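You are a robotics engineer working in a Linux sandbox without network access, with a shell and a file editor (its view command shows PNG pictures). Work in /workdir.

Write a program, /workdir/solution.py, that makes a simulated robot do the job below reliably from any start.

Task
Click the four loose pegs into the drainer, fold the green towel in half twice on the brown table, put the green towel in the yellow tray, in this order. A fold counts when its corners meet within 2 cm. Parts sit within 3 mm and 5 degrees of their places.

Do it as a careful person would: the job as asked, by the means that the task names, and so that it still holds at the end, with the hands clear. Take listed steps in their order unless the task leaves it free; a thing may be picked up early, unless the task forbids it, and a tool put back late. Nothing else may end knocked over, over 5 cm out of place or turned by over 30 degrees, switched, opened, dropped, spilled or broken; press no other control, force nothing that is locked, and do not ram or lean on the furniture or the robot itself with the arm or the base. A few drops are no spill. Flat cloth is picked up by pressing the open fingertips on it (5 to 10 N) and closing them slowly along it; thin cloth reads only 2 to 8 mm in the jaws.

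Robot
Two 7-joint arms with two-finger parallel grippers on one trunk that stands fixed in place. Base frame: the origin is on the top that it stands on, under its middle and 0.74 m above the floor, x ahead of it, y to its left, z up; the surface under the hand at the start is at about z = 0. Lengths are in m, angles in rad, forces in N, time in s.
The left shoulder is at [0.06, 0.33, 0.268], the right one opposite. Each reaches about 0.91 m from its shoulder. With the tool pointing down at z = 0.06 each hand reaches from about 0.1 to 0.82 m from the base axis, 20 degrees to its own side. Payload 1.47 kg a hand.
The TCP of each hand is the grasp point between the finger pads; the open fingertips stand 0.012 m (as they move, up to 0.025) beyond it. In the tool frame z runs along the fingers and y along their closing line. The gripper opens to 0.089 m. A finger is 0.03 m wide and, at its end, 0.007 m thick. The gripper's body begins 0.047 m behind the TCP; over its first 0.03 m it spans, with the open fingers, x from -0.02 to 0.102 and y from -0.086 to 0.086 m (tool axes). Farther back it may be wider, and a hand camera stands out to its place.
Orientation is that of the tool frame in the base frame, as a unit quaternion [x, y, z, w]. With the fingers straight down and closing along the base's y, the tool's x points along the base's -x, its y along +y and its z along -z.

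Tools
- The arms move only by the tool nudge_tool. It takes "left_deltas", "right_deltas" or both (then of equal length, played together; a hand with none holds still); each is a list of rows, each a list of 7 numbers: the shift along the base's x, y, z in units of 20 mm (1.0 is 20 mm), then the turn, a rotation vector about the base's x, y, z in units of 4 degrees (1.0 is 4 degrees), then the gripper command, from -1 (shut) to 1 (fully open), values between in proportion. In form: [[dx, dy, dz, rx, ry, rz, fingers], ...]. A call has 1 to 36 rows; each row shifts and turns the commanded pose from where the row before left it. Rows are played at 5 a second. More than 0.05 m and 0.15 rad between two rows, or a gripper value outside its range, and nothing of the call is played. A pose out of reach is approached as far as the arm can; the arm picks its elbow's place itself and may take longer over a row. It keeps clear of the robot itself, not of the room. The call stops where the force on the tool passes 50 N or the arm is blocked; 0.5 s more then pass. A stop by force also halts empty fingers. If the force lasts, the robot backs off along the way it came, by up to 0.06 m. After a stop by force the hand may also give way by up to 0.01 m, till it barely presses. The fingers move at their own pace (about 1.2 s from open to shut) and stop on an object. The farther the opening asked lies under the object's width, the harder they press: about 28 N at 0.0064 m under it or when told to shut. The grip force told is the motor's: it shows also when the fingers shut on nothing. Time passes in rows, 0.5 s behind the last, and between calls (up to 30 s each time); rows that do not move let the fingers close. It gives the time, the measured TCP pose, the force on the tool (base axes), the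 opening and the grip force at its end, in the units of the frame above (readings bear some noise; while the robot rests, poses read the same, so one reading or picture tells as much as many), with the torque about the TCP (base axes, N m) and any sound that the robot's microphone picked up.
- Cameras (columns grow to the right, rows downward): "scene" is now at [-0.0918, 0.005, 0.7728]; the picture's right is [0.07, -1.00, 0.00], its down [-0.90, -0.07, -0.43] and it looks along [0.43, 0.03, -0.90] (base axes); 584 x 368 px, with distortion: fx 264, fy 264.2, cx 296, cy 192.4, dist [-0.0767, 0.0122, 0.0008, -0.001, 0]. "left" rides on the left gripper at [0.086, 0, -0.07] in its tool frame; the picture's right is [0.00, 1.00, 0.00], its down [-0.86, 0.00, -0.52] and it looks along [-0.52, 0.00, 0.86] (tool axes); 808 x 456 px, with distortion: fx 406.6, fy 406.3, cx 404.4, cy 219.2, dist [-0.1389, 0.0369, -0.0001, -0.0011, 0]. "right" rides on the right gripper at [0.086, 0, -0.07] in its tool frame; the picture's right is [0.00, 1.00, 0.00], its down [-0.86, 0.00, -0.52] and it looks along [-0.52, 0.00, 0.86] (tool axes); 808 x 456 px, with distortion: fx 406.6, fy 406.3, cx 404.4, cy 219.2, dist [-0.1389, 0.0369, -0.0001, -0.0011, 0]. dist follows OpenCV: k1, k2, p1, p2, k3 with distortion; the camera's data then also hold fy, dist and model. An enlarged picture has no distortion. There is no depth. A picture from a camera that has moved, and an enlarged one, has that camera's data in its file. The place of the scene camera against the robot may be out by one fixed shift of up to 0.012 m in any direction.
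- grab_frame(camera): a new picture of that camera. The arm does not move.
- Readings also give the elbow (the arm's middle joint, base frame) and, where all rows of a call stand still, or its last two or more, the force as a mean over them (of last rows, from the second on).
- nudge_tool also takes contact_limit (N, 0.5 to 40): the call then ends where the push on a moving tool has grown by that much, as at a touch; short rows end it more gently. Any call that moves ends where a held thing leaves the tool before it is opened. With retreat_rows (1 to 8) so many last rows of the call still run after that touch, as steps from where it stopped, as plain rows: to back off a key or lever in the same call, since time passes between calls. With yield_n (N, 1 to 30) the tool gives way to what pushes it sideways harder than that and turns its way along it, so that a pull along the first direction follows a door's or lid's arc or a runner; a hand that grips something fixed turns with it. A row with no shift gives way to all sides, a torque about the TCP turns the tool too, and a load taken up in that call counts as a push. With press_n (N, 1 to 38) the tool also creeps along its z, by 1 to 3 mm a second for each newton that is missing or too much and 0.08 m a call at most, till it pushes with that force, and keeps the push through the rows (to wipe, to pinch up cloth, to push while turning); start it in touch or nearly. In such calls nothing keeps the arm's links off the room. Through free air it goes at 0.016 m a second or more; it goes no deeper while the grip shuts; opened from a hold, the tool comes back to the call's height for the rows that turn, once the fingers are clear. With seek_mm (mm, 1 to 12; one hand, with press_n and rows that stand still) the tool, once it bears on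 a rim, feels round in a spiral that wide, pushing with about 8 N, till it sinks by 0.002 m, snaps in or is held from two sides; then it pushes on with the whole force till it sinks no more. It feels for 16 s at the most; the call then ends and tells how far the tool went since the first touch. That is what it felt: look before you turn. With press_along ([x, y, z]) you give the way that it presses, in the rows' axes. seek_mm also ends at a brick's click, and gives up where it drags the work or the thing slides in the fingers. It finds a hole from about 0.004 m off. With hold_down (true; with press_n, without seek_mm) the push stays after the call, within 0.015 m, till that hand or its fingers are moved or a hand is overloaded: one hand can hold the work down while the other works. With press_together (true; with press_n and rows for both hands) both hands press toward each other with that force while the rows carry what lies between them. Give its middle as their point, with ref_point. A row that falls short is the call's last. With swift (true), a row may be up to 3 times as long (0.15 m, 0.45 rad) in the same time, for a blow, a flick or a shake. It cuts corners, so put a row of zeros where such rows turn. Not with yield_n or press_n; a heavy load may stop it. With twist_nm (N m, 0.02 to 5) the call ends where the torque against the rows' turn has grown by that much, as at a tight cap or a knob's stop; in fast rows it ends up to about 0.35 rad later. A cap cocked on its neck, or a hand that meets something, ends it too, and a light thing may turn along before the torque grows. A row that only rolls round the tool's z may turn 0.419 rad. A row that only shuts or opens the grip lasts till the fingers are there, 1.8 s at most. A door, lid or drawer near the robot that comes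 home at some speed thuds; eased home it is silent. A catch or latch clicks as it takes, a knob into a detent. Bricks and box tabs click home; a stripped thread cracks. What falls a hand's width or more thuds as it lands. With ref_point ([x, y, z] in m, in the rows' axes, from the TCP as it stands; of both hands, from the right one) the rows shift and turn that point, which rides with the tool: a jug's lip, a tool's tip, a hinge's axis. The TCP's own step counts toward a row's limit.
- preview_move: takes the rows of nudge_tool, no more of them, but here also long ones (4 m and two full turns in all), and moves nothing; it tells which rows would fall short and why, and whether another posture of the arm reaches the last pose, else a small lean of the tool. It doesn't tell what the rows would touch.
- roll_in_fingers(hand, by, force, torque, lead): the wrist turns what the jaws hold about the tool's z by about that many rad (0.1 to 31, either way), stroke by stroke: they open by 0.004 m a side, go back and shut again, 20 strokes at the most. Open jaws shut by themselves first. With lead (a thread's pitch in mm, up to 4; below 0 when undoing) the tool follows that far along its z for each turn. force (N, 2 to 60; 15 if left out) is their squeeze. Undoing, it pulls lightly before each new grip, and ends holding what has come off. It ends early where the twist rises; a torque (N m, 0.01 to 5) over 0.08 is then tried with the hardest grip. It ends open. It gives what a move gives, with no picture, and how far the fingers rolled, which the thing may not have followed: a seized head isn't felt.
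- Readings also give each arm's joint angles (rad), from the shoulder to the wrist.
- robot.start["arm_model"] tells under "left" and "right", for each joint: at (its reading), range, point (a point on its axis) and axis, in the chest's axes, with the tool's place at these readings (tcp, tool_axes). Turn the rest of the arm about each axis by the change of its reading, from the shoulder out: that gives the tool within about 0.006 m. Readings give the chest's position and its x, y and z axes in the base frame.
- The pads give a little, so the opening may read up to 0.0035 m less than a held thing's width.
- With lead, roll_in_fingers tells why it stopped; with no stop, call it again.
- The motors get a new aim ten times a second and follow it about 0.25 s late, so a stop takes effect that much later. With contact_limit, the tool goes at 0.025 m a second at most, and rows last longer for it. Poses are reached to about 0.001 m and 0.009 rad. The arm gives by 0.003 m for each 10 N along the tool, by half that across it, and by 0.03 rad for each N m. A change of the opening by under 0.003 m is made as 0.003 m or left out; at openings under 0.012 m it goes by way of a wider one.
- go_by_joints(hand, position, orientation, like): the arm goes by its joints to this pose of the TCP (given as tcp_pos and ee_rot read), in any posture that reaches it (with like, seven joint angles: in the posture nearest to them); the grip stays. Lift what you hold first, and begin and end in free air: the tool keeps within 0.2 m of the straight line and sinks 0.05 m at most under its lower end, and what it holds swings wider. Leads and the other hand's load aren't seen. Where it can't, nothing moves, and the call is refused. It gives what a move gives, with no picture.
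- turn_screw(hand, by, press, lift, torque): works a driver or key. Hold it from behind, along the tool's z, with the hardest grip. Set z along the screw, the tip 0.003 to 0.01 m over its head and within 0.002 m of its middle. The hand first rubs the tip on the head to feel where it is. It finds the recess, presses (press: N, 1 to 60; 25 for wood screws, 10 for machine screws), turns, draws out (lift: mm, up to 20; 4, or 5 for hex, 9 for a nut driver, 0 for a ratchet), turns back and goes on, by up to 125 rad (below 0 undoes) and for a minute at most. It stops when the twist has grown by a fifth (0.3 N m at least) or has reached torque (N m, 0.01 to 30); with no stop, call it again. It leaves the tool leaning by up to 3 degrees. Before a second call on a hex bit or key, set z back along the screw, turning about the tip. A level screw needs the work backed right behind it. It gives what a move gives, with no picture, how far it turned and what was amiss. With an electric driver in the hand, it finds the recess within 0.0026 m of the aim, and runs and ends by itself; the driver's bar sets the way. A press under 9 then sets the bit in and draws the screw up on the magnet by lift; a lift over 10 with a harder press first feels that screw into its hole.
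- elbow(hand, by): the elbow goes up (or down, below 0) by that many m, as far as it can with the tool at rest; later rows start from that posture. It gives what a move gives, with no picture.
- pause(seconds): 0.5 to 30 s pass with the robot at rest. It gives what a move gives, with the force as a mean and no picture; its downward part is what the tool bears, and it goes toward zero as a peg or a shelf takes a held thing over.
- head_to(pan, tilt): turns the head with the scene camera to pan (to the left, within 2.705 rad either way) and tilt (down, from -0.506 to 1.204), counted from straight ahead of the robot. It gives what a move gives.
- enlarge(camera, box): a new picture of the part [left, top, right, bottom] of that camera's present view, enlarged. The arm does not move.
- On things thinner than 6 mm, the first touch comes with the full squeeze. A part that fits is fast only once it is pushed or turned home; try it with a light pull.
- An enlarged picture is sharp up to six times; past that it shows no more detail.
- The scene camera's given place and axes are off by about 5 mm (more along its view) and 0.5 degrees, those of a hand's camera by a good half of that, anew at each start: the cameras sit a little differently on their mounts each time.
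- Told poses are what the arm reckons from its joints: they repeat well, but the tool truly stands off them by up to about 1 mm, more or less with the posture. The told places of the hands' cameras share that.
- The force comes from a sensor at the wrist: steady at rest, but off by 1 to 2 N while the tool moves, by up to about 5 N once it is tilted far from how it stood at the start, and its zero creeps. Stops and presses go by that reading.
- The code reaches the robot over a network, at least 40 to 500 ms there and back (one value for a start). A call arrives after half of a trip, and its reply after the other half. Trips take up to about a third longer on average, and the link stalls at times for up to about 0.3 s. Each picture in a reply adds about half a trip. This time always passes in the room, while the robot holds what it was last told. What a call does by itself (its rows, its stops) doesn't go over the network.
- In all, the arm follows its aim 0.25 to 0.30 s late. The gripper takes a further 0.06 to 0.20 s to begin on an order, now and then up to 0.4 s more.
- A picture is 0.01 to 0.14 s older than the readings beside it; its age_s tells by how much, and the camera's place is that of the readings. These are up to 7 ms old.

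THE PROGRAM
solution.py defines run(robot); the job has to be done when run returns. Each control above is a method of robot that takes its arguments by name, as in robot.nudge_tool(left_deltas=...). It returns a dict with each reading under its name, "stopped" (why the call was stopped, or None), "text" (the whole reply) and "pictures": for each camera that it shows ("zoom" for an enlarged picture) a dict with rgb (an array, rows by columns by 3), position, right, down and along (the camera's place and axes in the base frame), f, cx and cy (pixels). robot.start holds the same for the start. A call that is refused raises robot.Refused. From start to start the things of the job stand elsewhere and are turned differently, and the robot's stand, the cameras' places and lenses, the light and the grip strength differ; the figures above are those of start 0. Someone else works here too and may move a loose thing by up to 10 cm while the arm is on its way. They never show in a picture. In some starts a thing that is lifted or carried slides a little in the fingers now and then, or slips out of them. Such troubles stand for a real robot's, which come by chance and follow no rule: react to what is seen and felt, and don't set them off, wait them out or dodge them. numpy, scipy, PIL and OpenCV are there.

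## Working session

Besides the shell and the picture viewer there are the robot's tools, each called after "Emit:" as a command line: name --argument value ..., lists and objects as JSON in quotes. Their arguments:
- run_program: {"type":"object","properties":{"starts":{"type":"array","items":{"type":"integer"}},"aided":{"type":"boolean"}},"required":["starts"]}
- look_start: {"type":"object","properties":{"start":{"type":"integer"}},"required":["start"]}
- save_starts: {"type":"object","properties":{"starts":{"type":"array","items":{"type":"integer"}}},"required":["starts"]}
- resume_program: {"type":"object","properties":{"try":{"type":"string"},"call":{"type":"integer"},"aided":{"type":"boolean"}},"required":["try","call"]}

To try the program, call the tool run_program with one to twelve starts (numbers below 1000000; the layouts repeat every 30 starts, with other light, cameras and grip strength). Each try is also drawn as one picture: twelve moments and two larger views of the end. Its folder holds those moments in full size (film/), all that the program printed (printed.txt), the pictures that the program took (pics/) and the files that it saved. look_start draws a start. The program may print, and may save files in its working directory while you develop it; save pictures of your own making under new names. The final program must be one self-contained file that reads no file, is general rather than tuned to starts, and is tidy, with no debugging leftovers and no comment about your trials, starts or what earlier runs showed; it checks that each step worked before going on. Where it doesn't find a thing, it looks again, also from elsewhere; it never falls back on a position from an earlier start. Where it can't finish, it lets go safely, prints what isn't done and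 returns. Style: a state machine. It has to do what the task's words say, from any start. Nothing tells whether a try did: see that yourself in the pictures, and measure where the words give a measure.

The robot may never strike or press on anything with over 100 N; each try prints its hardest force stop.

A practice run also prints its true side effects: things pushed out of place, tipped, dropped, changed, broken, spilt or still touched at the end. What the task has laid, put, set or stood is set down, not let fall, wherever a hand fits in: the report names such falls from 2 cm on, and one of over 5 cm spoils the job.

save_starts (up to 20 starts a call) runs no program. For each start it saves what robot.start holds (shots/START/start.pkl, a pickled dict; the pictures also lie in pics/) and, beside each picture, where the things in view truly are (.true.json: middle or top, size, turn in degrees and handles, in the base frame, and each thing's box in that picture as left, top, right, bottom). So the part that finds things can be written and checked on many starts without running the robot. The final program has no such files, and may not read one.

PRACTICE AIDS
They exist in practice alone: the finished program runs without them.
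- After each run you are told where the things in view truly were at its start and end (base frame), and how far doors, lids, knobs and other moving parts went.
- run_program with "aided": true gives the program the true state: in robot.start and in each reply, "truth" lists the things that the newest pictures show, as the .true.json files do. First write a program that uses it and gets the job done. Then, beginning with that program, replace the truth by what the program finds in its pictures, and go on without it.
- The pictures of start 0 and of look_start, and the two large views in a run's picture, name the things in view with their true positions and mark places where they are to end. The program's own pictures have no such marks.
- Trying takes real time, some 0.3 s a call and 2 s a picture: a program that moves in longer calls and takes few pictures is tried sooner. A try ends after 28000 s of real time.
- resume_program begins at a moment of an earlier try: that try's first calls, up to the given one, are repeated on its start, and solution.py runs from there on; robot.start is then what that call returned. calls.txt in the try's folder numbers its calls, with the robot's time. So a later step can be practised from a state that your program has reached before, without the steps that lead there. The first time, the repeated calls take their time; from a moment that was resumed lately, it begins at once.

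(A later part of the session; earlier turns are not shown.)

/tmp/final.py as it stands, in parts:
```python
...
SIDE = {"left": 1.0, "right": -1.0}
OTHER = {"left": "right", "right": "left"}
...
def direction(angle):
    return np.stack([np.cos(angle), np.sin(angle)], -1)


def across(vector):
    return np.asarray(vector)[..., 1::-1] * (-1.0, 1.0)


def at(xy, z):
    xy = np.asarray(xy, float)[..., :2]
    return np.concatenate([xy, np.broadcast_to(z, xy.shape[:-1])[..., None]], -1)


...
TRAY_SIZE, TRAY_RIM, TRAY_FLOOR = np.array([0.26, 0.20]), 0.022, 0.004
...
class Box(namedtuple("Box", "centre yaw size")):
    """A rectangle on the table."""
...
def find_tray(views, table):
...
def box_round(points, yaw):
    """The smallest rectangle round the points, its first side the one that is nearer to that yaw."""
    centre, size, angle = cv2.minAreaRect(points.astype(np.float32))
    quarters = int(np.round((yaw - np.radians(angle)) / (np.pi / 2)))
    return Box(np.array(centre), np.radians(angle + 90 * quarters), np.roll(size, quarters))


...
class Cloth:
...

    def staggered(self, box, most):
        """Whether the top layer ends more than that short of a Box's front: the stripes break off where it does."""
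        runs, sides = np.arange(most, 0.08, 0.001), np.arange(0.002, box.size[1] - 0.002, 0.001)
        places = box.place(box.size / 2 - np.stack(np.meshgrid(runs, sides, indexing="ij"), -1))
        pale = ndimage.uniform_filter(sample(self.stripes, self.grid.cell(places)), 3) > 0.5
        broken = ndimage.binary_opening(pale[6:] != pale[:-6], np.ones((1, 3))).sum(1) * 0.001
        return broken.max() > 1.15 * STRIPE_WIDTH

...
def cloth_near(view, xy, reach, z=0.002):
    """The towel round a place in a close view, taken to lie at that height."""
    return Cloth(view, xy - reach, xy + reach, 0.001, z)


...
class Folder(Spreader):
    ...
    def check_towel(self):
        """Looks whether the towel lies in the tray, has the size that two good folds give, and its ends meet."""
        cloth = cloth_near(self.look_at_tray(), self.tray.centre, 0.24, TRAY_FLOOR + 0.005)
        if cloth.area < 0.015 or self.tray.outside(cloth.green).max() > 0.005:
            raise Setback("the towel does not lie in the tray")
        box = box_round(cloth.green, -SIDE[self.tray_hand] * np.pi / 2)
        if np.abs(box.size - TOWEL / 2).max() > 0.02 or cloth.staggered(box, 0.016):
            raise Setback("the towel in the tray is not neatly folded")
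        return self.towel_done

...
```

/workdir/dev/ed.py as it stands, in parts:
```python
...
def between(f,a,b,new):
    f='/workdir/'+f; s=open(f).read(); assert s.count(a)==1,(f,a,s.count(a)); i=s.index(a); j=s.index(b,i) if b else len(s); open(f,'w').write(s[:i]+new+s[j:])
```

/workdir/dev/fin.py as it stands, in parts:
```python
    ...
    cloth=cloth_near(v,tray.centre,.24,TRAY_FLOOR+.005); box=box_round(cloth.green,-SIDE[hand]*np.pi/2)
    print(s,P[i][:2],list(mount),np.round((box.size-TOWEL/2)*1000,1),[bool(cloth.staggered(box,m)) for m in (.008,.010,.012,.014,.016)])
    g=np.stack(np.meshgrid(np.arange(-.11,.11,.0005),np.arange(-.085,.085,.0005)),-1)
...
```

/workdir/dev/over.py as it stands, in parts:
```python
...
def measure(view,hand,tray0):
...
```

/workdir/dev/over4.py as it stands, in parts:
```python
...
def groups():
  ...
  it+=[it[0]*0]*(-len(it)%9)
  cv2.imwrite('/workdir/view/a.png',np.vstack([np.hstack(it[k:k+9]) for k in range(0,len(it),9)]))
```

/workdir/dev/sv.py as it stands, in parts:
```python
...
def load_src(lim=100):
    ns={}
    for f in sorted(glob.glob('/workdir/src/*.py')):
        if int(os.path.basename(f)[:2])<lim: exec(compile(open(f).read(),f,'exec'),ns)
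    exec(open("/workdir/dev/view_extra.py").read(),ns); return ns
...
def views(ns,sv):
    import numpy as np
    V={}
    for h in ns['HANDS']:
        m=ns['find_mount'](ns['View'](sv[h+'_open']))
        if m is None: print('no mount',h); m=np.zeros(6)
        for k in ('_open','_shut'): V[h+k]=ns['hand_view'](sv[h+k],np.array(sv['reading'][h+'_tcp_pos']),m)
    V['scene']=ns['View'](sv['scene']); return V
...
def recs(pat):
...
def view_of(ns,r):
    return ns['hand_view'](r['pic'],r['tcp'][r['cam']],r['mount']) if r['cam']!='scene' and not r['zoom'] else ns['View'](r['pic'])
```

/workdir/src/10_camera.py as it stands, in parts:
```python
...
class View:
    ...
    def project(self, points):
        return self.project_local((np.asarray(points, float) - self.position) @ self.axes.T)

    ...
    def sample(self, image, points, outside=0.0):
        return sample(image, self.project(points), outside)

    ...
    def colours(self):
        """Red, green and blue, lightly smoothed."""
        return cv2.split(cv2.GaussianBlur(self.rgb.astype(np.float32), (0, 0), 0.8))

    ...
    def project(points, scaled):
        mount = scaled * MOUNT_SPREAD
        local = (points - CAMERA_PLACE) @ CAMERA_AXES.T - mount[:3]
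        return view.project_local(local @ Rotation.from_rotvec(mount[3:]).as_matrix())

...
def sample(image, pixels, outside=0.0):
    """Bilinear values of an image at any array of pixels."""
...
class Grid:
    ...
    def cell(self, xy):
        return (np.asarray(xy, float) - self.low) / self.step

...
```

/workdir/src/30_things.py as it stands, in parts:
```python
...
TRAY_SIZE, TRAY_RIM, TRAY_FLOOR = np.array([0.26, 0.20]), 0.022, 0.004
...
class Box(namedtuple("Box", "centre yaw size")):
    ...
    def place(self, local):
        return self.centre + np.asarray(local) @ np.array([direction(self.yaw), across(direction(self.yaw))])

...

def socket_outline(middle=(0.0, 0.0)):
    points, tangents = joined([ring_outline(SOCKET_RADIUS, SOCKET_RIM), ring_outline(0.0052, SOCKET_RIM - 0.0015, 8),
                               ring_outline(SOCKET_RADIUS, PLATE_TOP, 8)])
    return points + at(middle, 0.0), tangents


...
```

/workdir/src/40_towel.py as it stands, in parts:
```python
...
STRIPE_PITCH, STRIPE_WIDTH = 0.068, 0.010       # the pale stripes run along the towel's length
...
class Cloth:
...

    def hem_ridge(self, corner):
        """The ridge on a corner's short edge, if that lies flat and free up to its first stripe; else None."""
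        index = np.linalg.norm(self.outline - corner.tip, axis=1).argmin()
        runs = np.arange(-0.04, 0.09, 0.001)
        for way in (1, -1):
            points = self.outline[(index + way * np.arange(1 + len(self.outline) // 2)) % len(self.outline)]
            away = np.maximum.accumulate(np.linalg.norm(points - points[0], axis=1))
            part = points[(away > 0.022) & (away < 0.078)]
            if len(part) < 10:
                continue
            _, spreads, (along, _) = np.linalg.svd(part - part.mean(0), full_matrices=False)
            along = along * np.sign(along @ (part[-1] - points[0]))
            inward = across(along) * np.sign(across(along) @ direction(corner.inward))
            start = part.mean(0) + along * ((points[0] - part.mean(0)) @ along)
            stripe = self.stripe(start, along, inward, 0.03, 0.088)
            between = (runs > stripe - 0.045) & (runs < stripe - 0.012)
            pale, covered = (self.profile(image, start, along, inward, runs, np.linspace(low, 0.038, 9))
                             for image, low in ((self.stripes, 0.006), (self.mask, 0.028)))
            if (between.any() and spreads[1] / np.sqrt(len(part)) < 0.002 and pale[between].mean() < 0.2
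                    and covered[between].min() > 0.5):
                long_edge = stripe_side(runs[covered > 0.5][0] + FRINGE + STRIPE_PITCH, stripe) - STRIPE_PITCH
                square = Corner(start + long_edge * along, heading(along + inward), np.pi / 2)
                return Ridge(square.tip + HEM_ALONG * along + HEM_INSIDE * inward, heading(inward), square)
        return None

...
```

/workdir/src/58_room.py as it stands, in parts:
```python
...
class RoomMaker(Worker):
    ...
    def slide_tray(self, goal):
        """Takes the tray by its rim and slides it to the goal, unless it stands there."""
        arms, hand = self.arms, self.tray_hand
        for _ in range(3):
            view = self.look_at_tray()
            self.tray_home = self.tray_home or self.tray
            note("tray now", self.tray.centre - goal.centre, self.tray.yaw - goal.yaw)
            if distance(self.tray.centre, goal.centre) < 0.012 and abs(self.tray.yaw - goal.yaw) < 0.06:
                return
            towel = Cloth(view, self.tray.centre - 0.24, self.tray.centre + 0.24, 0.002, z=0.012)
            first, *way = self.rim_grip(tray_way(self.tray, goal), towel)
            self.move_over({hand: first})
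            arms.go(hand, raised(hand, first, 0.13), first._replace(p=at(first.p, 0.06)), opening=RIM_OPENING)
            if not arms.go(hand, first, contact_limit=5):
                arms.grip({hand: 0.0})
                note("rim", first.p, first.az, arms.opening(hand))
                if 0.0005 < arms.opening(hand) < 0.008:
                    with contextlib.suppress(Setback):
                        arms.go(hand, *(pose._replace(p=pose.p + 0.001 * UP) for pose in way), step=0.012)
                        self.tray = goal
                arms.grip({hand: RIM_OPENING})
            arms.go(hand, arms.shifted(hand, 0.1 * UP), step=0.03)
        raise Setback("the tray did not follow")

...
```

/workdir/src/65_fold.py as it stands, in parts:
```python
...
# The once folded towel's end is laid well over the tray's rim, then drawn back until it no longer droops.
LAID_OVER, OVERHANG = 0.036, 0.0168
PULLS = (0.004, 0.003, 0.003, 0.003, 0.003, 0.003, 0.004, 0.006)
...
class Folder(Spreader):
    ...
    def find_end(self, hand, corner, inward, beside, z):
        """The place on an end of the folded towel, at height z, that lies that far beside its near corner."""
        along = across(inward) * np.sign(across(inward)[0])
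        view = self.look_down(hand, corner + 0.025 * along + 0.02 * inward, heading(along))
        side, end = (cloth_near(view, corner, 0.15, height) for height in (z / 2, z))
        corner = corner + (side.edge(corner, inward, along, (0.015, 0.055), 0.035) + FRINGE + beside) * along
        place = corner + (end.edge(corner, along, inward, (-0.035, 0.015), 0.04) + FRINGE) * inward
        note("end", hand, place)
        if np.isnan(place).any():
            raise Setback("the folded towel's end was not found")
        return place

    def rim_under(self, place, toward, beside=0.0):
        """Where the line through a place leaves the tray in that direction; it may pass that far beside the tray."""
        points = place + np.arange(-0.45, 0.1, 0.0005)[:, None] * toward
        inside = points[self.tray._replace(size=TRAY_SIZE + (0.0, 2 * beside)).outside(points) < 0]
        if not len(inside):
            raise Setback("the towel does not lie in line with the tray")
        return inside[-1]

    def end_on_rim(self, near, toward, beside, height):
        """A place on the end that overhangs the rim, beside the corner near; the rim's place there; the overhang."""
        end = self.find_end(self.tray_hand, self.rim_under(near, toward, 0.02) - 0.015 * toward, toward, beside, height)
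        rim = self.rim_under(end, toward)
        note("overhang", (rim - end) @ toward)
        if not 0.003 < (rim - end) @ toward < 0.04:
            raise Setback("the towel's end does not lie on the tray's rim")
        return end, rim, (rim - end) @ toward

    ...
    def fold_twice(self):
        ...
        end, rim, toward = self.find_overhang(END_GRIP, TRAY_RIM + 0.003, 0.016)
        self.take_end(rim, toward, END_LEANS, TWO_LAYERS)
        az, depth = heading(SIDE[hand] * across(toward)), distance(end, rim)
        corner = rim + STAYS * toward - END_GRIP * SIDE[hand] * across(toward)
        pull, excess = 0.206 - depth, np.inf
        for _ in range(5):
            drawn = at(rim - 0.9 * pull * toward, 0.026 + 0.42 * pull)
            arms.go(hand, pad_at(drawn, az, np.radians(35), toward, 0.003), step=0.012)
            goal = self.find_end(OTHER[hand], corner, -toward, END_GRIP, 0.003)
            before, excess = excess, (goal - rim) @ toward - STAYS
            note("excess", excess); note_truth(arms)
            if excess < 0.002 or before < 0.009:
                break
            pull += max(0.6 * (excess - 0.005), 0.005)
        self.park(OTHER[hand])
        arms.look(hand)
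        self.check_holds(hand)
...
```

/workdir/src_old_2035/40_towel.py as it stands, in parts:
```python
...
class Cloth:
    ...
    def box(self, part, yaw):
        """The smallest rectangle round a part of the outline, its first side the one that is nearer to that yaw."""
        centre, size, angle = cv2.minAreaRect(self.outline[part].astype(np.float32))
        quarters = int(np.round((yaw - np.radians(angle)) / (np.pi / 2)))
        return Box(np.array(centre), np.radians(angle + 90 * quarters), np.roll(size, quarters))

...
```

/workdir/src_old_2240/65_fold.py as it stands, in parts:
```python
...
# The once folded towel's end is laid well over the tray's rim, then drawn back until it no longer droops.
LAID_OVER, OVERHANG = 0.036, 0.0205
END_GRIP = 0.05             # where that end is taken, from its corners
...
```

```bash
cd /workdir/dev; export PYTHONPATH=.:$PYTHONPATH; cat ed.py; cat > /tmp/e1.py <<'E'
import re
def sub(f,a,b):
    p='/workdir/src/'+f; s=open(p).read(); assert s.count(a)==1,(f,a,s.count(a)); open(p,'w').write(s.replace(a,b))
sub('30_things.py','''def socket_outline(middle''','''def fit_rim(view, tray, toward):
    """The tray, shifted to where a close view shows the near end of its short rim on that side, if it does."""
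    out = direction(tray.yaw) * np.sign(direction(tray.yaw) @ toward)
    along = across(out) * np.sign(across(out)[0])
    shifts, runs = np.arange(-0.008, 0.008, 0.00025), np.linspace(0.016, 0.03, 8) - TRAY_SIZE[1] / 2
    places = tray.centre + (TRAY_SIZE[0] / 2 + shifts[:, None, None]) * out + runs[:, None] * along
    yellow = np.median(view.sample(view.colours[1] - view.colours[2], at(places, TRAY_RIM)), 1)
    fall = yellow[:-8] - yellow[8:]
    return tray._replace(centre=tray.centre + shifts[4 + fall.argmax()] * out) if fall.max() > 20 else tray


def socket_outline(middle''')
sub('65_fold.py','0.036, 0.0168','0.036, 0.0205')
sub('65_fold.py','''lies that far beside its near corner."""
        along''','''lies that far beside its near corner; the view."""
        along''')
sub('65_fold.py','''was not found")
        return place
''','''was not found")
        return place, view
''')
sub('65_fold.py','''        end = self.find_end(self.tray_hand, self.rim_under(near, toward, 0.02) - 0.015 * toward, toward, beside, height)
''','''        corner = self.rim_under(near, toward, 0.02) - 0.015 * toward
        end, view = self.find_end(self.tray_hand, corner, toward, beside, height)
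        self.tray = fit_rim(view, self.tray, toward)
''')
sub('65_fold.py','goal = self.find_end(OTHER[hand]','goal, _ = self.find_end(OTHER[hand]')
sub('40_towel.py','''    def hem_ridge(self''','''    def stripes_short(self, box):
        """How far short of a Box's front the shortest of the stripes that run through it ends."""
        runs, sides = np.arange(0.0, 0.11, 0.001), np.arange(-STRIPE_WIDTH, box.size[1] + STRIPE_WIDTH, 0.001)
        places = box.place(box.size / 2 - np.stack(np.meshgrid(runs, sides, indexing="ij"), -1))
        pale = ndimage.uniform_filter(sample(self.stripes, self.grid.cell(places)), 3) > 0.5
        labels = ndimage.label(ndimage.binary_opening(pale, np.ones((1, 7))))[0]
        return max((runs[(labels == label).any(1).argmax()] for label in set(labels[-1]) - {0}), default=0.0)

    def hem_ridge(self''')
E
python /tmp/e1.py
cat > over5.py <<'E'
from over4 import *
for run,hand,t,toward,along,vs,off,after in groups():
    o=[]
    for v in vs:
        t1=fit_rim(v,t,toward); d=(t1.centre-t.centre)@toward
        o.append('%.1f(%+.1f)'%((measure(v,hand,t)[0][0]+d)*1000,d*1000) if t1 is not t else 'none')
    print(run[9:],'OFF' if off else '   ',' '.join(o), '| after', after and '%+.1f'%((fit_rim(after,t,toward).centre-t.centre)@toward*1000))
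E
timeout 500 python over5.py; sed -i 's/\[bool(cloth.staggered(box,m)) for m in (.008,.010,.012,.014,.016)\]/cloth.stripes_short(box)/' fin.py; python fin.py
```

```text
def sub(f,a,b):
    f='/workdir/'+f; s=open(f).read(); assert s.count(a)==1,(f,a,s.count(a)); open(f,'w').write(s.replace(a,b))
def between(f,a,b,new):
    f='/workdir/'+f; s=open(f).read(); assert s.count(a)==1,(f,a,s.count(a)); i=s.index(a); j=s.index(b,i) if b else len(s); open(f,'w').write(s[:i]+new+s[j:])
432 OFF 25.3(-0.2) 22.8(-0.2) 20.5(-0.5) 16.8(-0.2) 3.3(-0.2) | after None
432 OFF 25.5(+0.0) 24.3(-0.2) 22.3(-0.2) 19.3(-0.2) -2.0(-0.5) | after None
432 OFF 24.3(-4.2) 21.8(-4.2) 17.0(-4.5) -2.0(-4.0) | after None
433     18.0(+1.0) 13.0(+1.0) | after +1.0
434     25.0(+5.5) 25.5(+5.0) 22.5(+5.0) 19.5(+5.0) | after +5.0
434     23.5(+5.0) 23.0(+5.0) 22.8(+5.3) 19.8(+5.3) | after +5.3
435     20.5(+0.5) 9.5(+0.5) | after +0.5
435     21.3(+0.3) 20.0(+0.0) 17.3(+0.3) 14.0(+0.0) | after +0.3
436 OFF 25.3(+2.8) 23.0(+2.5) 20.5(+2.5) -3.2(+2.8) | after None
436     24.5(+0.5) 24.8(+0.8) 23.0(+1.0) 18.0(+1.0) | after +0.5
437     21.0(+4.0) 18.5(+3.5) | after +3.5
438     25.0(-1.5) 22.0(-1.5) 16.8(-1.7) 14.3(-1.7) | after -1.3
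439 OFF 23.5(+0.5) 21.0(+0.0) 19.0(+0.0) 17.5(+0.5) -2.0(+0.5) | after None
439 OFF 20.5(+0.0) 18.8(+0.3) -3.0(+0.0) | after None
439 OFF 23.5(+1.0) 21.5(+1.0) 19.5(+1.0) -1.7(+0.8) | after None
439 OFF 23.8(+0.3) 21.8(+0.3) 18.8(+0.3) -0.7(+0.3) | after None
439 OFF 23.8(+0.2) 19.8(+0.2) 16.8(+0.2) -2.0(+0.0) | after None
439     23.3(+0.8) 20.3(+0.8) 12.3(+0.8) | after +1.0
440     20.3(+0.2) 13.3(+0.2) | after +0.5
441 OFF 25.0(-0.5) 23.5(+0.0) 21.0(-0.5) 18.3(-0.2) -3.0(+0.0) | after None
441     23.8(-0.8) 21.0(-0.5) 2.5(-0.5) | after -0.5
442     24.3(-0.2) 21.3(-0.2) 16.3(-0.2) | after +0.5
443 OFF 22.5(+0.5) 18.0(+0.0) -4.5(+0.0) | after None
443     16.8(+0.2) | after +0.5
443     18.8(+0.2) 15.8(+0.2) | after +0.0
433 (553, 'right') ['left', 'right'] [5.9 8.1] 0.0
434 (598, 'left') ['left', 'right'] [ 4.2 -6.3] 0.0
435 (935, 'right') ['right', 'left'] [13.4 -2.1] 0.063
436 (766, 'left') ['left', 'right'] [ 3.7 -1.5] 0.0
437 (456, 'left') ['left', 'right'] [ 7. -4.] 0.0
438 (411, 'left') ['left', 'right'] [ 6.5 -1.8] 0.008
439 (1522, 'left') ['left', 'right'] [ 5.7 -1.4] 0.021
440 (536, 'right') ['left', 'right'] [ 5.6 -3.7] 0.0
441 (752, 'left') ['left', 'right'] [ 6.6 -6. ] 0.0
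442 (346, 'right') ['left', 'right'] [ 6.6 -0.2] 0.004
443 (887, 'left') ['right'] [ 1. -3.] 0.0
```

```bash
cd /workdir/dev; export PYTHONPATH=.:$PYTHONPATH; cat sv.py; cat rec.py | head -70; grep -n "overhang\|end held\|packet" ../runs/073_start426/log.txt | head -40
```

```text
import pickle,glob,json,sys,os
sys.path.insert(0,'/workdir/dev')
def load_src(lim=100):
    ns={}
    for f in sorted(glob.glob('/workdir/src/*.py')):
        if int(os.path.basename(f)[:2])<lim: exec(compile(open(f).read(),f,'exec'),ns)
    exec(open("/workdir/dev/view_extra.py").read(),ns); return ns
def surveys(pat='014'):
    out={}
    for d in glob.glob(f'/workdir/runs/{pat}_start*'):
        if os.path.exists(d+'/survey.pkl'): out[int(d.split('start')[-1])]=pickle.load(open(d+'/survey.pkl','rb'))
    return dict(sorted(out.items()))
def views(ns,sv):
    import numpy as np
    V={}
    for h in ns['HANDS']:
        m=ns['find_mount'](ns['View'](sv[h+'_open']))
        if m is None: print('no mount',h); m=np.zeros(6)
        for k in ('_open','_shut'): V[h+k]=ns['hand_view'](sv[h+k],np.array(sv['reading'][h+'_tcp_pos']),m)
    V['scene']=ns['View'](sv['scene']); return V
def truth(s,extra=()):
    out=[]
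    for f in glob.glob(f'/workdir/shots/{s}/pics/*.true.json'):
        d=json.load(open(f)); out+=d if isinstance(d,list) else d.get('things',[])
    out+=list(extra); u={}
    for t in out: u[t['name']+str(t.get('centre'))]=t
    return list(u.values())
def get(T,name,key='centre'): return [t for t in T if t['name']==name and key in t]
def rundir(pat):
    return sorted(glob.glob('/workdir/runs/'+pat+('' if 'start' in pat else '*')))[-1]
def recs(pat):
    import cv2
    out={}
    with open(rundir(pat)+'/views.pkl','rb') as f:
        while True:
            try: r=pickle.load(f)
            except EOFError: break
            r['pic']['rgb']=cv2.imdecode(r['pic']['rgb'],1); out[r['n']]=r
    return out
def view_of(ns,r):
    return ns['hand_view'](r['pic'],r['tcp'][r['cam']],r['mount']) if r['cam']!='scene' and not r['zoom'] else ns['View'](r['pic'])
# development recorder: note() log + every view pickled
import pickle as _pk, os as _os
_log=open('log.txt','w'); _n=[0,0.0,0]; _el=open('elbows.txt','w')
def _fmt(x):
    if isinstance(x,(float,np.floating)): return f'{x:.4g}'
    if isinstance(x,np.ndarray): return np.array2string(x,precision=4,suppress_small=True,separator=',',max_line_width=999).replace(' ','').replace('\n','')
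    if isinstance(x,(tuple,list)): return '('+' '.join(_fmt(y) for y in x)+')'
    if isinstance(x,dict): return '{'+' '.join(f'{k}:{_fmt(y)}' for k,y in x.items())+'}'
    return str(x)
def note(*a): print(f'c{_n[2]} t{_n[1]:.0f} v{_n[0]}',*map(_fmt,a),file=_log,flush=True)
_call=Arms.call
def _rec_call(self,control,**kw):
    _n[2]+=1
    r=_call(self,control,**kw); _n[1]=r.get('t',_n[1])
    if 'left_elbow' in r: print(_n[2],control,*(_fmt(np.round(np.array(r[h+k]),2)) for h in HANDS for k in('_tcp_pos','_elbow','_joint angles')),file=_el,flush=True)
    if r.get('heard') and control!='x': note('heard',r['heard'])
    if r.get('stopped') and 'as much as' not in r['stopped']: note('stopped',r['stopped'])
    if control in('grab_frame','enlarge'):
        _n[0]+=1; cam=kw['camera']; pic=dict(list(r['pictures'].values())[0]); pic['rgb']=cv2.imencode('.jpg',np.ascontiguousarray(pic['rgb']),[cv2.IMWRITE_JPEG_QUALITY,97,cv2.IMWRITE_JPEG_SAMPLING_FACTOR,cv2.IMWRITE_JPEG_SAMPLING_FACTOR_444])[1]
        with open('views.pkl','ab') as f: _pk.dump(dict(n=_n[0],call=_n[2],cam=cam,zoom=control=='enlarge',pic=pic,mount=self.mount.get(cam),tcp={h:self.place(h) for h in HANDS},pose={h:tuple(self.pose(h)) for h in HANDS},w={h:self.opening(h) for h in HANDS},truth=r.get('truth')),f)
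    return r
Arms.call=_rec_call
def own_corners(arms):
    return _last.get('own')
_last={}
_call2=Arms.call
def _truth_call(self,control,**kw):
    r=_call2(self,control,**kw)
    for t in r.get('truth') or []:
        if 'own_corners' in t and control in('grab_frame','enlarge'): _last['own']=np.array(t['own_corners']); _last['t']=t
    return r
Arms.call=_truth_call
def note_truth(arms):
    if 'own' in _last: note('  TRUTH',_last['own'],'open',_last['t'].get('lies_open'),'top',_last['t'].get('top_z'),'tcp',[arms.place(h) for h in HANDS])
def true_near(corner):
    if corner is None or 'own' not in _last: return ''
    d=np.linalg.norm(_last['own'][:,:2]-corner.tip,axis=1); return f'true#{d.argmin()} {d.min()*1000:.0f}mm z{_last["own"][d.argmin(),2]:.3f}'
import time as _tm; _t0=_tm.time()
def _rays(self, pixels):
    seen = (np.asarray(pixels, float) - self.centre) / self.focal
    xy = seen.copy()
    for _ in range(12):
        xy += seen - self._distort(xy)
    return np.concatenate([xy, np.ones_like(xy[..., :1])], -1) @ self.axes
def _on_level(self, pixels, z=0.0):
    rays = self.rays(pixels)
    return self.position[:2] + rays[..., :2] * (z - self.position[2]) / np.minimum(rays[..., 2:], -1e-3)
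View.rays, View.on_level = _rays, _on_level
143:c295 t481 v55 overhang 0.0215
146:c298 t483 v56 overhang 0.0205
149:c301 t485 v57 overhang 0.0185
155:c311 t498 v59 overhang 0.019
156:c318 t511 v60 end held 0.0115
256:c507 t844 v96 overhang 0.0205
259:c510 t846 v97 overhang 0.0205
262:c513 t848 v98 overhang 0.0175
268:c523 t862 v100 overhang 0.0175
269:c530 t886 v101 end held 0.0019
```

```bash
cd /workdir/dev; export PYTHONPATH=.:$PYTHONPATH; cat > over6.py <<'E'
from sv import *
import re,cv2
ns=load_src(); globals().update({k:v for k,v in ns.items() if not k.startswith('__')})
table=Box(np.array([.2,0]),0,np.array([1.,2.])); it=[]
for d in sorted(glob.glob('/workdir/runs/073_start*')+glob.glob('/workdir/runs/069_start*')+glob.glob('/workdir/runs/070_start*')):
    if not os.path.exists(d+'/views.pkl'): continue
    name=os.path.basename(d); L=open(d+'/log.txt').read().splitlines()
    if not any('overhang' in l for l in L): continue
    R=recs(name); s=name+': '; tray=None; tv=None
    for l in L:
        m=re.match(r'c\d+ t\d+ v(\d+) (tray now|overhang|end held|packet|SETBACK)(.*)',l)
        if not m: continue
        n,k,rest=int(m[1]),m[2],m[3]
        if k=='tray now': tv=n; tray=None
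        if k=='overhang':
            tray=tray or find_tray([view_of(ns,R[tv])],table)
            hand=R[n]['cam']; toward=np.array([0,-SIDE[hand]]); t1=fit_rim(view_of(ns,R[n]),tray,toward)
            dd=(t1.centre-tray.centre)@toward
            s+=' %.1f'%((float(rest)+dd)*1000)+('(%+.0f)'%(dd*1000) if abs(dd)>.0015 else '')+('?' if t1 is tray else '')
        if k=='end held': s+=' [w%.1f]'%(float(rest)*1000)
        if k=='SETBACK': s+=' <'+rest[:34]+'>'
        if k=='packet':
            v=view_of(ns,R[n]); hand=R[n]['cam']; t=find_tray([v],table)
            cloth=cloth_near(v,t.centre,.24,TRAY_FLOOR+.005); box=box_round(cloth.green,-SIDE[hand]*np.pi/2)
            own=[np.array(x['own_corners']) for x in R[n]['truth'] or [] if 'own_corners' in x]
            spread=np.linalg.norm(own[0][:,None]-own[0],axis=-1).max()*1000 if own else -1
            lab='short %.0f stag %d spread %.0f'%(cloth.stripes_short(box)*1000,cloth.staggered(box,.016),spread)
            s+=' PACKET '+lab
            g=np.stack(np.meshgrid(np.arange(-.11,.11,.0007),np.arange(-.085,.085,.0007)),-1)
            px=v.project(at(box.place(g),TRAY_FLOOR+.005)).astype(np.float32)
            im=cv2.remap(np.ascontiguousarray(v.rgb[...,::-1]),px[...,0],px[...,1],cv2.INTER_CUBIC)
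            cv2.putText(im,name[9:]+' '+lab,(4,12),0,.45,(0,0,255),1); it.append(im)
    print(s)
it+=[it[0]*0]*(-len(it)%6)
cv2.imwrite('/workdir/view/a.png',np.vstack([np.hstack(it[k:k+6]) for k in range(0,len(it),6)]))
E
timeout 560 python over6.py
```

```text
069_start360:  11.3 11.5 [w2.4] 22.7 [w12.3] PACKET short 0 stag 0 spread 18
069_start361:  21.7(+2) 20.0(+2) [w2.9] 22.5(+2) [w12.2] PACKET short 9 stag 0 spread 14
069_start362:  8.8 9.3 [w2.3] 26.0 [w4.8] PACKET short 0 stag 0 spread 8
069_start364:  11.0 9.5 [w2.8] 9.2 [w0.0] < the towel slipped out>
069_start365:  13.5 13.0 [w2.6] 23.5 [w4.8] PACKET short 0 stag 0 spread 11
069_start368:  21.7(+3) 21.7(+3) < stopped in row 9 (left hand): the>
069_start369:  11.7 12.2 [w2.8] 21.7 [w6.0] PACKET short 0 stag 0 spread 18
069_start371:  19.0(+3) 18.5(+3) [w2.8] 25.2(+4) [w6.8] PACKET short 17 stag 1 spread 33
069_start376:  16.5 16.0 [w2.5] 20.0 [w4.5] < stopped in row 10 (left hand): th> < stopped in row 1 (left hand): the> < stopped in row 1 (left hand): the>
069_start380:  12.5 11.5 [w2.3] 26.0 [w6.5] PACKET short 0 stag 0 spread 7 < the towel in the tray is not neat>
073_start420:  21.5 19.5 19.0 [w2.4] 23.5 [w4.8] PACKET short 0 stag 0 spread 6
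073_start421:  23.2 22.2 20.2 19.2 [w2.6] 25.7 [w6.4] PACKET short 0 stag 0 spread 8
073_start422:  20.8 17.8 17.8 [w2.6] 25.3 [w5.0] PACKET short 0 stag 0 spread 5
073_start423:  19.7 18.7 [w2.3] 21.7 [w13.7] PACKET short 27 stag 1 spread 35 < the towel in the tray is not neat> 15.0 15.5 [w2.9] 16.7 [w4.3] PACKET short 2 stag 0 spread 11
073_start424:  25.0(+2) 24.0(+2) 21.2(+2) 20.5(+2) [w2.8] 25.0(+2) [w7.2] PACKET short 0 stag 0 spread 14
073_start425:  24.0 21.0 18.0 17.7 [w2.9] 23.3 [w4.5] PACKET short 0 stag 0 spread 10
073_start426:  24.5(+3) 23.2(+3) 21.5(+3) 21.7(+3) [w11.5] < the towel's end is not held by bo> 23.7(+3) 23.7(+3) 20.7(+3) 20.7(+3) [w1.9] < the towel's end is not held by bo>
073_start429:  < the peg met its socket's rim> 26.0 22.3 11.3 11.0 [w2.0] < the towel's end is not held by bo> 23.8 22.0 19.8 19.8 [w2.8] 25.2 [w3.1] PACKET short 13 stag 0 spread 38
073_start430:  23.2 24.2 21.2 18.5 18.0 [w2.4] 24.5 [w5.2] PACKET short 0 stag 0 spread 15
073_start431:  21.5 19.0 18.3 [w2.9] 20.5(+2) [w12.7] PACKET short 9 stag 0 spread 11
```

View /workdir/view/a.png

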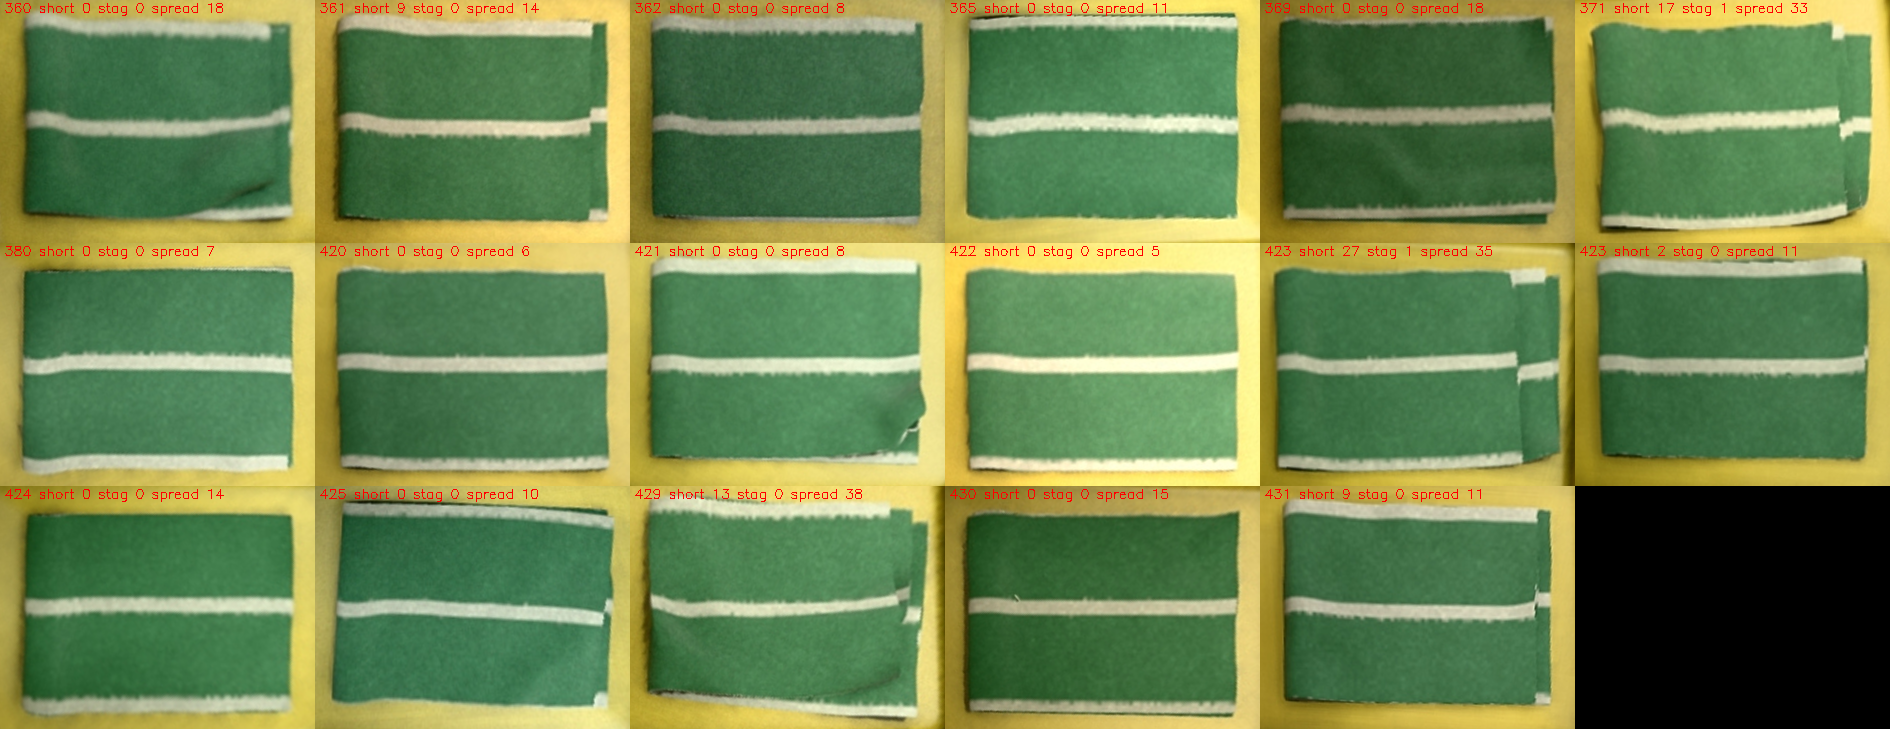

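```bash
cd /workdir/dev; export PYTHONPATH=.:$PYTHONPATH; cat > /tmp/e2.py <<'E'
from ed import *
between('src/40_towel.py','    def staggered(self','    def hem_ridge(self','''    def pale_behind(self, box, runs, margin):
        """Where stripes show: a row for each run back from a Box's front, across it and a margin beside it."""
        sides = np.arange(-margin, box.size[1] + margin, 0.001)
        places = box.place(box.size / 2 - np.stack(np.meshgrid(runs, sides, indexing="ij"), -1))
        return ndimage.uniform_filter(sample(self.stripes, self.grid.cell(places)), 3) > 0.5

    def staggered(self, box, most):
        """Whether the top layer ends more than that short of a Box's front: the stripes break off where it does."""
        pale = self.pale_behind(box, np.arange(most, 0.08, 0.001), -0.002)
        broken = ndimage.binary_opening(pale[6:] != pale[:-6], np.ones((1, 3))).sum(1) * 0.001
        return broken.max() > 1.15 * STRIPE_WIDTH

    def stripes_short(self, box):
        """How far short of a Box's front the shortest of the stripes that run through it ends."""
        runs = np.arange(0.0, 0.11, 0.001)
        labels, _ = ndimage.label(ndimage.binary_opening(self.pale_behind(box, runs, STRIPE_WIDTH), np.ones((1, 7))))
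        return max((runs[(labels == label).any(1).argmax()] for label in set(labels[-1]) - {0}), default=0.0)

''')
sub('src/65_fold.py','''> 0.02 or cloth.staggered(box, 0.016):''','''> 0.02 or cloth.staggered(box, 0.016) or cloth.stripes_short(box) > 0.0125:''')
sub('src/65_fold.py','''        """The place on an end of the folded towel, at height z, that lies that far beside its near corner; the view."""''','''        """The place at height z on the folded towel's end that lies that far beside its near corner, and the view."""''')
E
python /tmp/e2.py; python fin.py; python over6.py | grep -o "^0[0-9_a-z]*\|PACKET short [0-9]* stag . spread [0-9]*" | tr '\n' ' '; echo; cd ..; cat dev/mock3.py | head -60; cat dev/final.py
```

```text
433 (553, 'right') ['left', 'right'] [5.9 8.1] 0.0
434 (598, 'left') ['left', 'right'] [ 4.2 -6.3] 0.0
435 (935, 'right') ['right', 'left'] [13.4 -2.1] 0.063
436 (766, 'left') ['left', 'right'] [ 3.7 -1.5] 0.0
437 (456, 'left') ['left', 'right'] [ 7. -4.] 0.0
438 (411, 'left') ['left', 'right'] [ 6.5 -1.8] 0.008
439 (1522, 'left') ['left', 'right'] [ 5.7 -1.4] 0.021
440 (536, 'right') ['left', 'right'] [ 5.6 -3.7] 0.0
441 (752, 'left') ['left', 'right'] [ 6.6 -6. ] 0.0
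442 (346, 'right') ['left', 'right'] [ 6.6 -0.2] 0.004
443 (887, 'left') ['right'] [ 1. -3.] 0.0
069_start360 PACKET short 0 stag 0 spread 18 069_start361 PACKET short 9 stag 0 spread 14 069_start362 PACKET short 0 stag 0 spread 8 069_start364 069_start365 PACKET short 0 stag 0 spread 11 069_start368 069_start369 PACKET short 0 stag 0 spread 18 069_start371 PACKET short 17 stag 1 spread 33 069_start376 069_start380 PACKET short 0 stag 0 spread 7 073_start420 PACKET short 0 stag 0 spread 6 073_start421 PACKET short 0 stag 0 spread 8 073_start422 PACKET short 0 stag 0 spread 5 073_start423 PACKET short 27 stag 1 spread 35 PACKET short 2 stag 0 spread 11 073_start424 PACKET short 0 stag 0 spread 14 073_start425 PACKET short 0 stag 0 spread 10 073_start426 073_start429 PACKET short 13 stag 0 spread 38 073_start430 PACKET short 0 stag 0 spread 15 073_start431 PACKET short 9 stag 0 spread 11 
# dry run with a drawn flat towel / strip / packet: catches plain bugs in the fold states
import sys,os,pickle,runpy,numpy as np,cv2
src=open('/workdir/dev/mock.py').read().split('runpy.run_path')[0]; sys.argv=sys.argv[:1]+['25']; exec(src)
SV=surveys()[min(surveys())] if SV is None else SV
g=runpy.run_path('/workdir/solution.py'); globals().update({k:g[k] for k in('Box','View','CAMERA_AXES','CAMERA_PLACE','TRAY_SIZE')})
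W=dict(towel=Box(np.array([.30,0.]),np.pi/2+.03,np.array([.375,.277])),tray=Box(np.array([.345,.365]),np.pi/2,TRAY_SIZE))
def render(p):
    v=View(p); px=np.stack(np.meshgrid(np.arange(v.size[0]),np.arange(v.size[1])),-1); im=np.zeros(v.rgb.shape,np.uint8)+np.uint8((170,125,85))
    im[W['tray'].outside(v.on_level(px,.022))<0]=(215,195,50); xy=v.on_level(px,.002); t=W['towel']; m=t.outside(xy)<0; im[m]=(50,130,80)
    im[m&(((t.local(xy)[...,1]+t.size[1]/2-.0025)%.068)<.010)]=(200,205,195); return dict(p,rgb=im)
class R2(Robot):
    def grab_frame(s,camera):
        p=dict(Robot.grab_frame(s,camera)['pictures'][camera])
        if camera!='scene':
            r=R.from_quat(s.r[camera+'_ee_rot']); p['position']=s.r[camera+'_tcp_pos']+r.apply(CAMERA_PLACE); p['right'],p['down'],p['along']=r.apply(CAMERA_AXES)
        return dict(pictures={camera:render(p)})
j=g['Dev'](R2()); j.table=Box(np.array([.115,0.]),0.,g['TABLE_SIZE']); j.tray=W['tray']; j.drainer=Box(np.array([.175,-.3]),0.,g['PLATE_SIZE']); j.block=Box(np.array([.38,-.35]),0.,g['BLOCK_SIZE']); j.head_view=j.arms.look('scene')
st=j.make_room; W['tray']=Box(np.array([.343,.36]),np.pi/2,TRAY_SIZE); j.tray=W['tray']
for k in range(10):
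    print(st.__name__)
    if st.__name__=='draw_back': W['towel']=Box(np.array([.37,.057]),np.pi/2,np.array([.375,.141]))
    if st.__name__=='carry': W['towel']=Box(np.array([.335,.158]),np.pi/2,np.array([.185,.141]))
    if st.__name__=='check_towel': W['towel']=Box(W['tray'].centre,np.pi/2,np.array([.185,.141]))
    try: st=st()
    except g['Setback'] as e: print(e); st={'fold_twice':j.carry,'carry':j.check_towel}.get(st.__name__)
    if st is None: break
W['towel']=Box(np.array([.30,0.]),np.pi/2+.45,np.array([.375,.277])); j.socket=j.peg_from=np.array([.2,-.3]); j.seated=.124; j.free_sockets=[1,2]; j.hand='right'
def take_middle(): return j.take_middle(j.find_towel())
for st in (j.size_up,j.take_tail,j.open_up,j.take_ear,j.put_down,take_middle,j.give_up,j.enter_socket,j.seat_peg,j.clear_peg_hand,j.put_peg_back,j.leave_peg):
    try: print(st.__name__,getattr(st(),'__name__',None))
    except g['Setback'] as e: print(st.__name__,e)
print(open('log.txt').read()[-3800:])
# final.py [out]: src/*.py without the development lines
import glob,re,sys,ast
text='\n\n'.join(open(f).read().rstrip('\n')+'\n' for f in sorted(glob.glob('/workdir/src/*.py')))
keep=[]
for l in text.split('\n'):
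    l=re.sub(r'; note_truth\((self\.)?arms\)$','',l); s=l.strip()
    if s.startswith(('note(','note_truth(','felt ','was, tcp','self.trace(','aside = aside + P.get')) or re.fullmatch(r'arms\.look\([^()]*\)',s) or s.endswith('#D'): continue
    keep.append(l)
text='\n'.join(keep); out=sys.argv[1] if len(sys.argv)>1 else '/workdir/solution.py'
open(out,'w').write(text); tree=ast.parse(text)
for i,l in enumerate(keep,1):
    if len(l)>120: print('long',i,len(l),l.strip()[:70])
names=[n.id for n in ast.walk(tree) if isinstance(n,ast.Name) and isinstance(n.ctx,ast.Load)]+[n.attr for n in ast.walk(tree) if isinstance(n,ast.Attribute) and isinstance(n.ctx,ast.Load)]
for n in ast.walk(tree):
    d=n.name if isinstance(n,(ast.FunctionDef,ast.ClassDef)) else n.id if isinstance(n,ast.Name) and isinstance(n.ctx,ast.Store) else n.attr if isinstance(n,ast.Attribute) and isinstance(n.ctx,ast.Store) else None
    if d and d not in names and d not in('run','_','__init__'): print('unused',n.lineno,d)
    if isinstance(n,ast.FunctionDef):
        loads={x.id for x in ast.walk(n) if isinstance(x,ast.Name) and isinstance(x.ctx,ast.Load)}
        for x in [x.id for x in ast.walk(n) if isinstance(x,ast.Name) and isinstance(x.ctx,ast.Store)]+[a.arg for a in n.args.args]:
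            if x not in loads and x not in('_','self'): print('unused local',n.name,x)
print(len(keep),'lines', [w for w in('note','truth','true_near','P.get','trace') if re.search(r'\b'+re.escape(w)+r'\b',text)])
```

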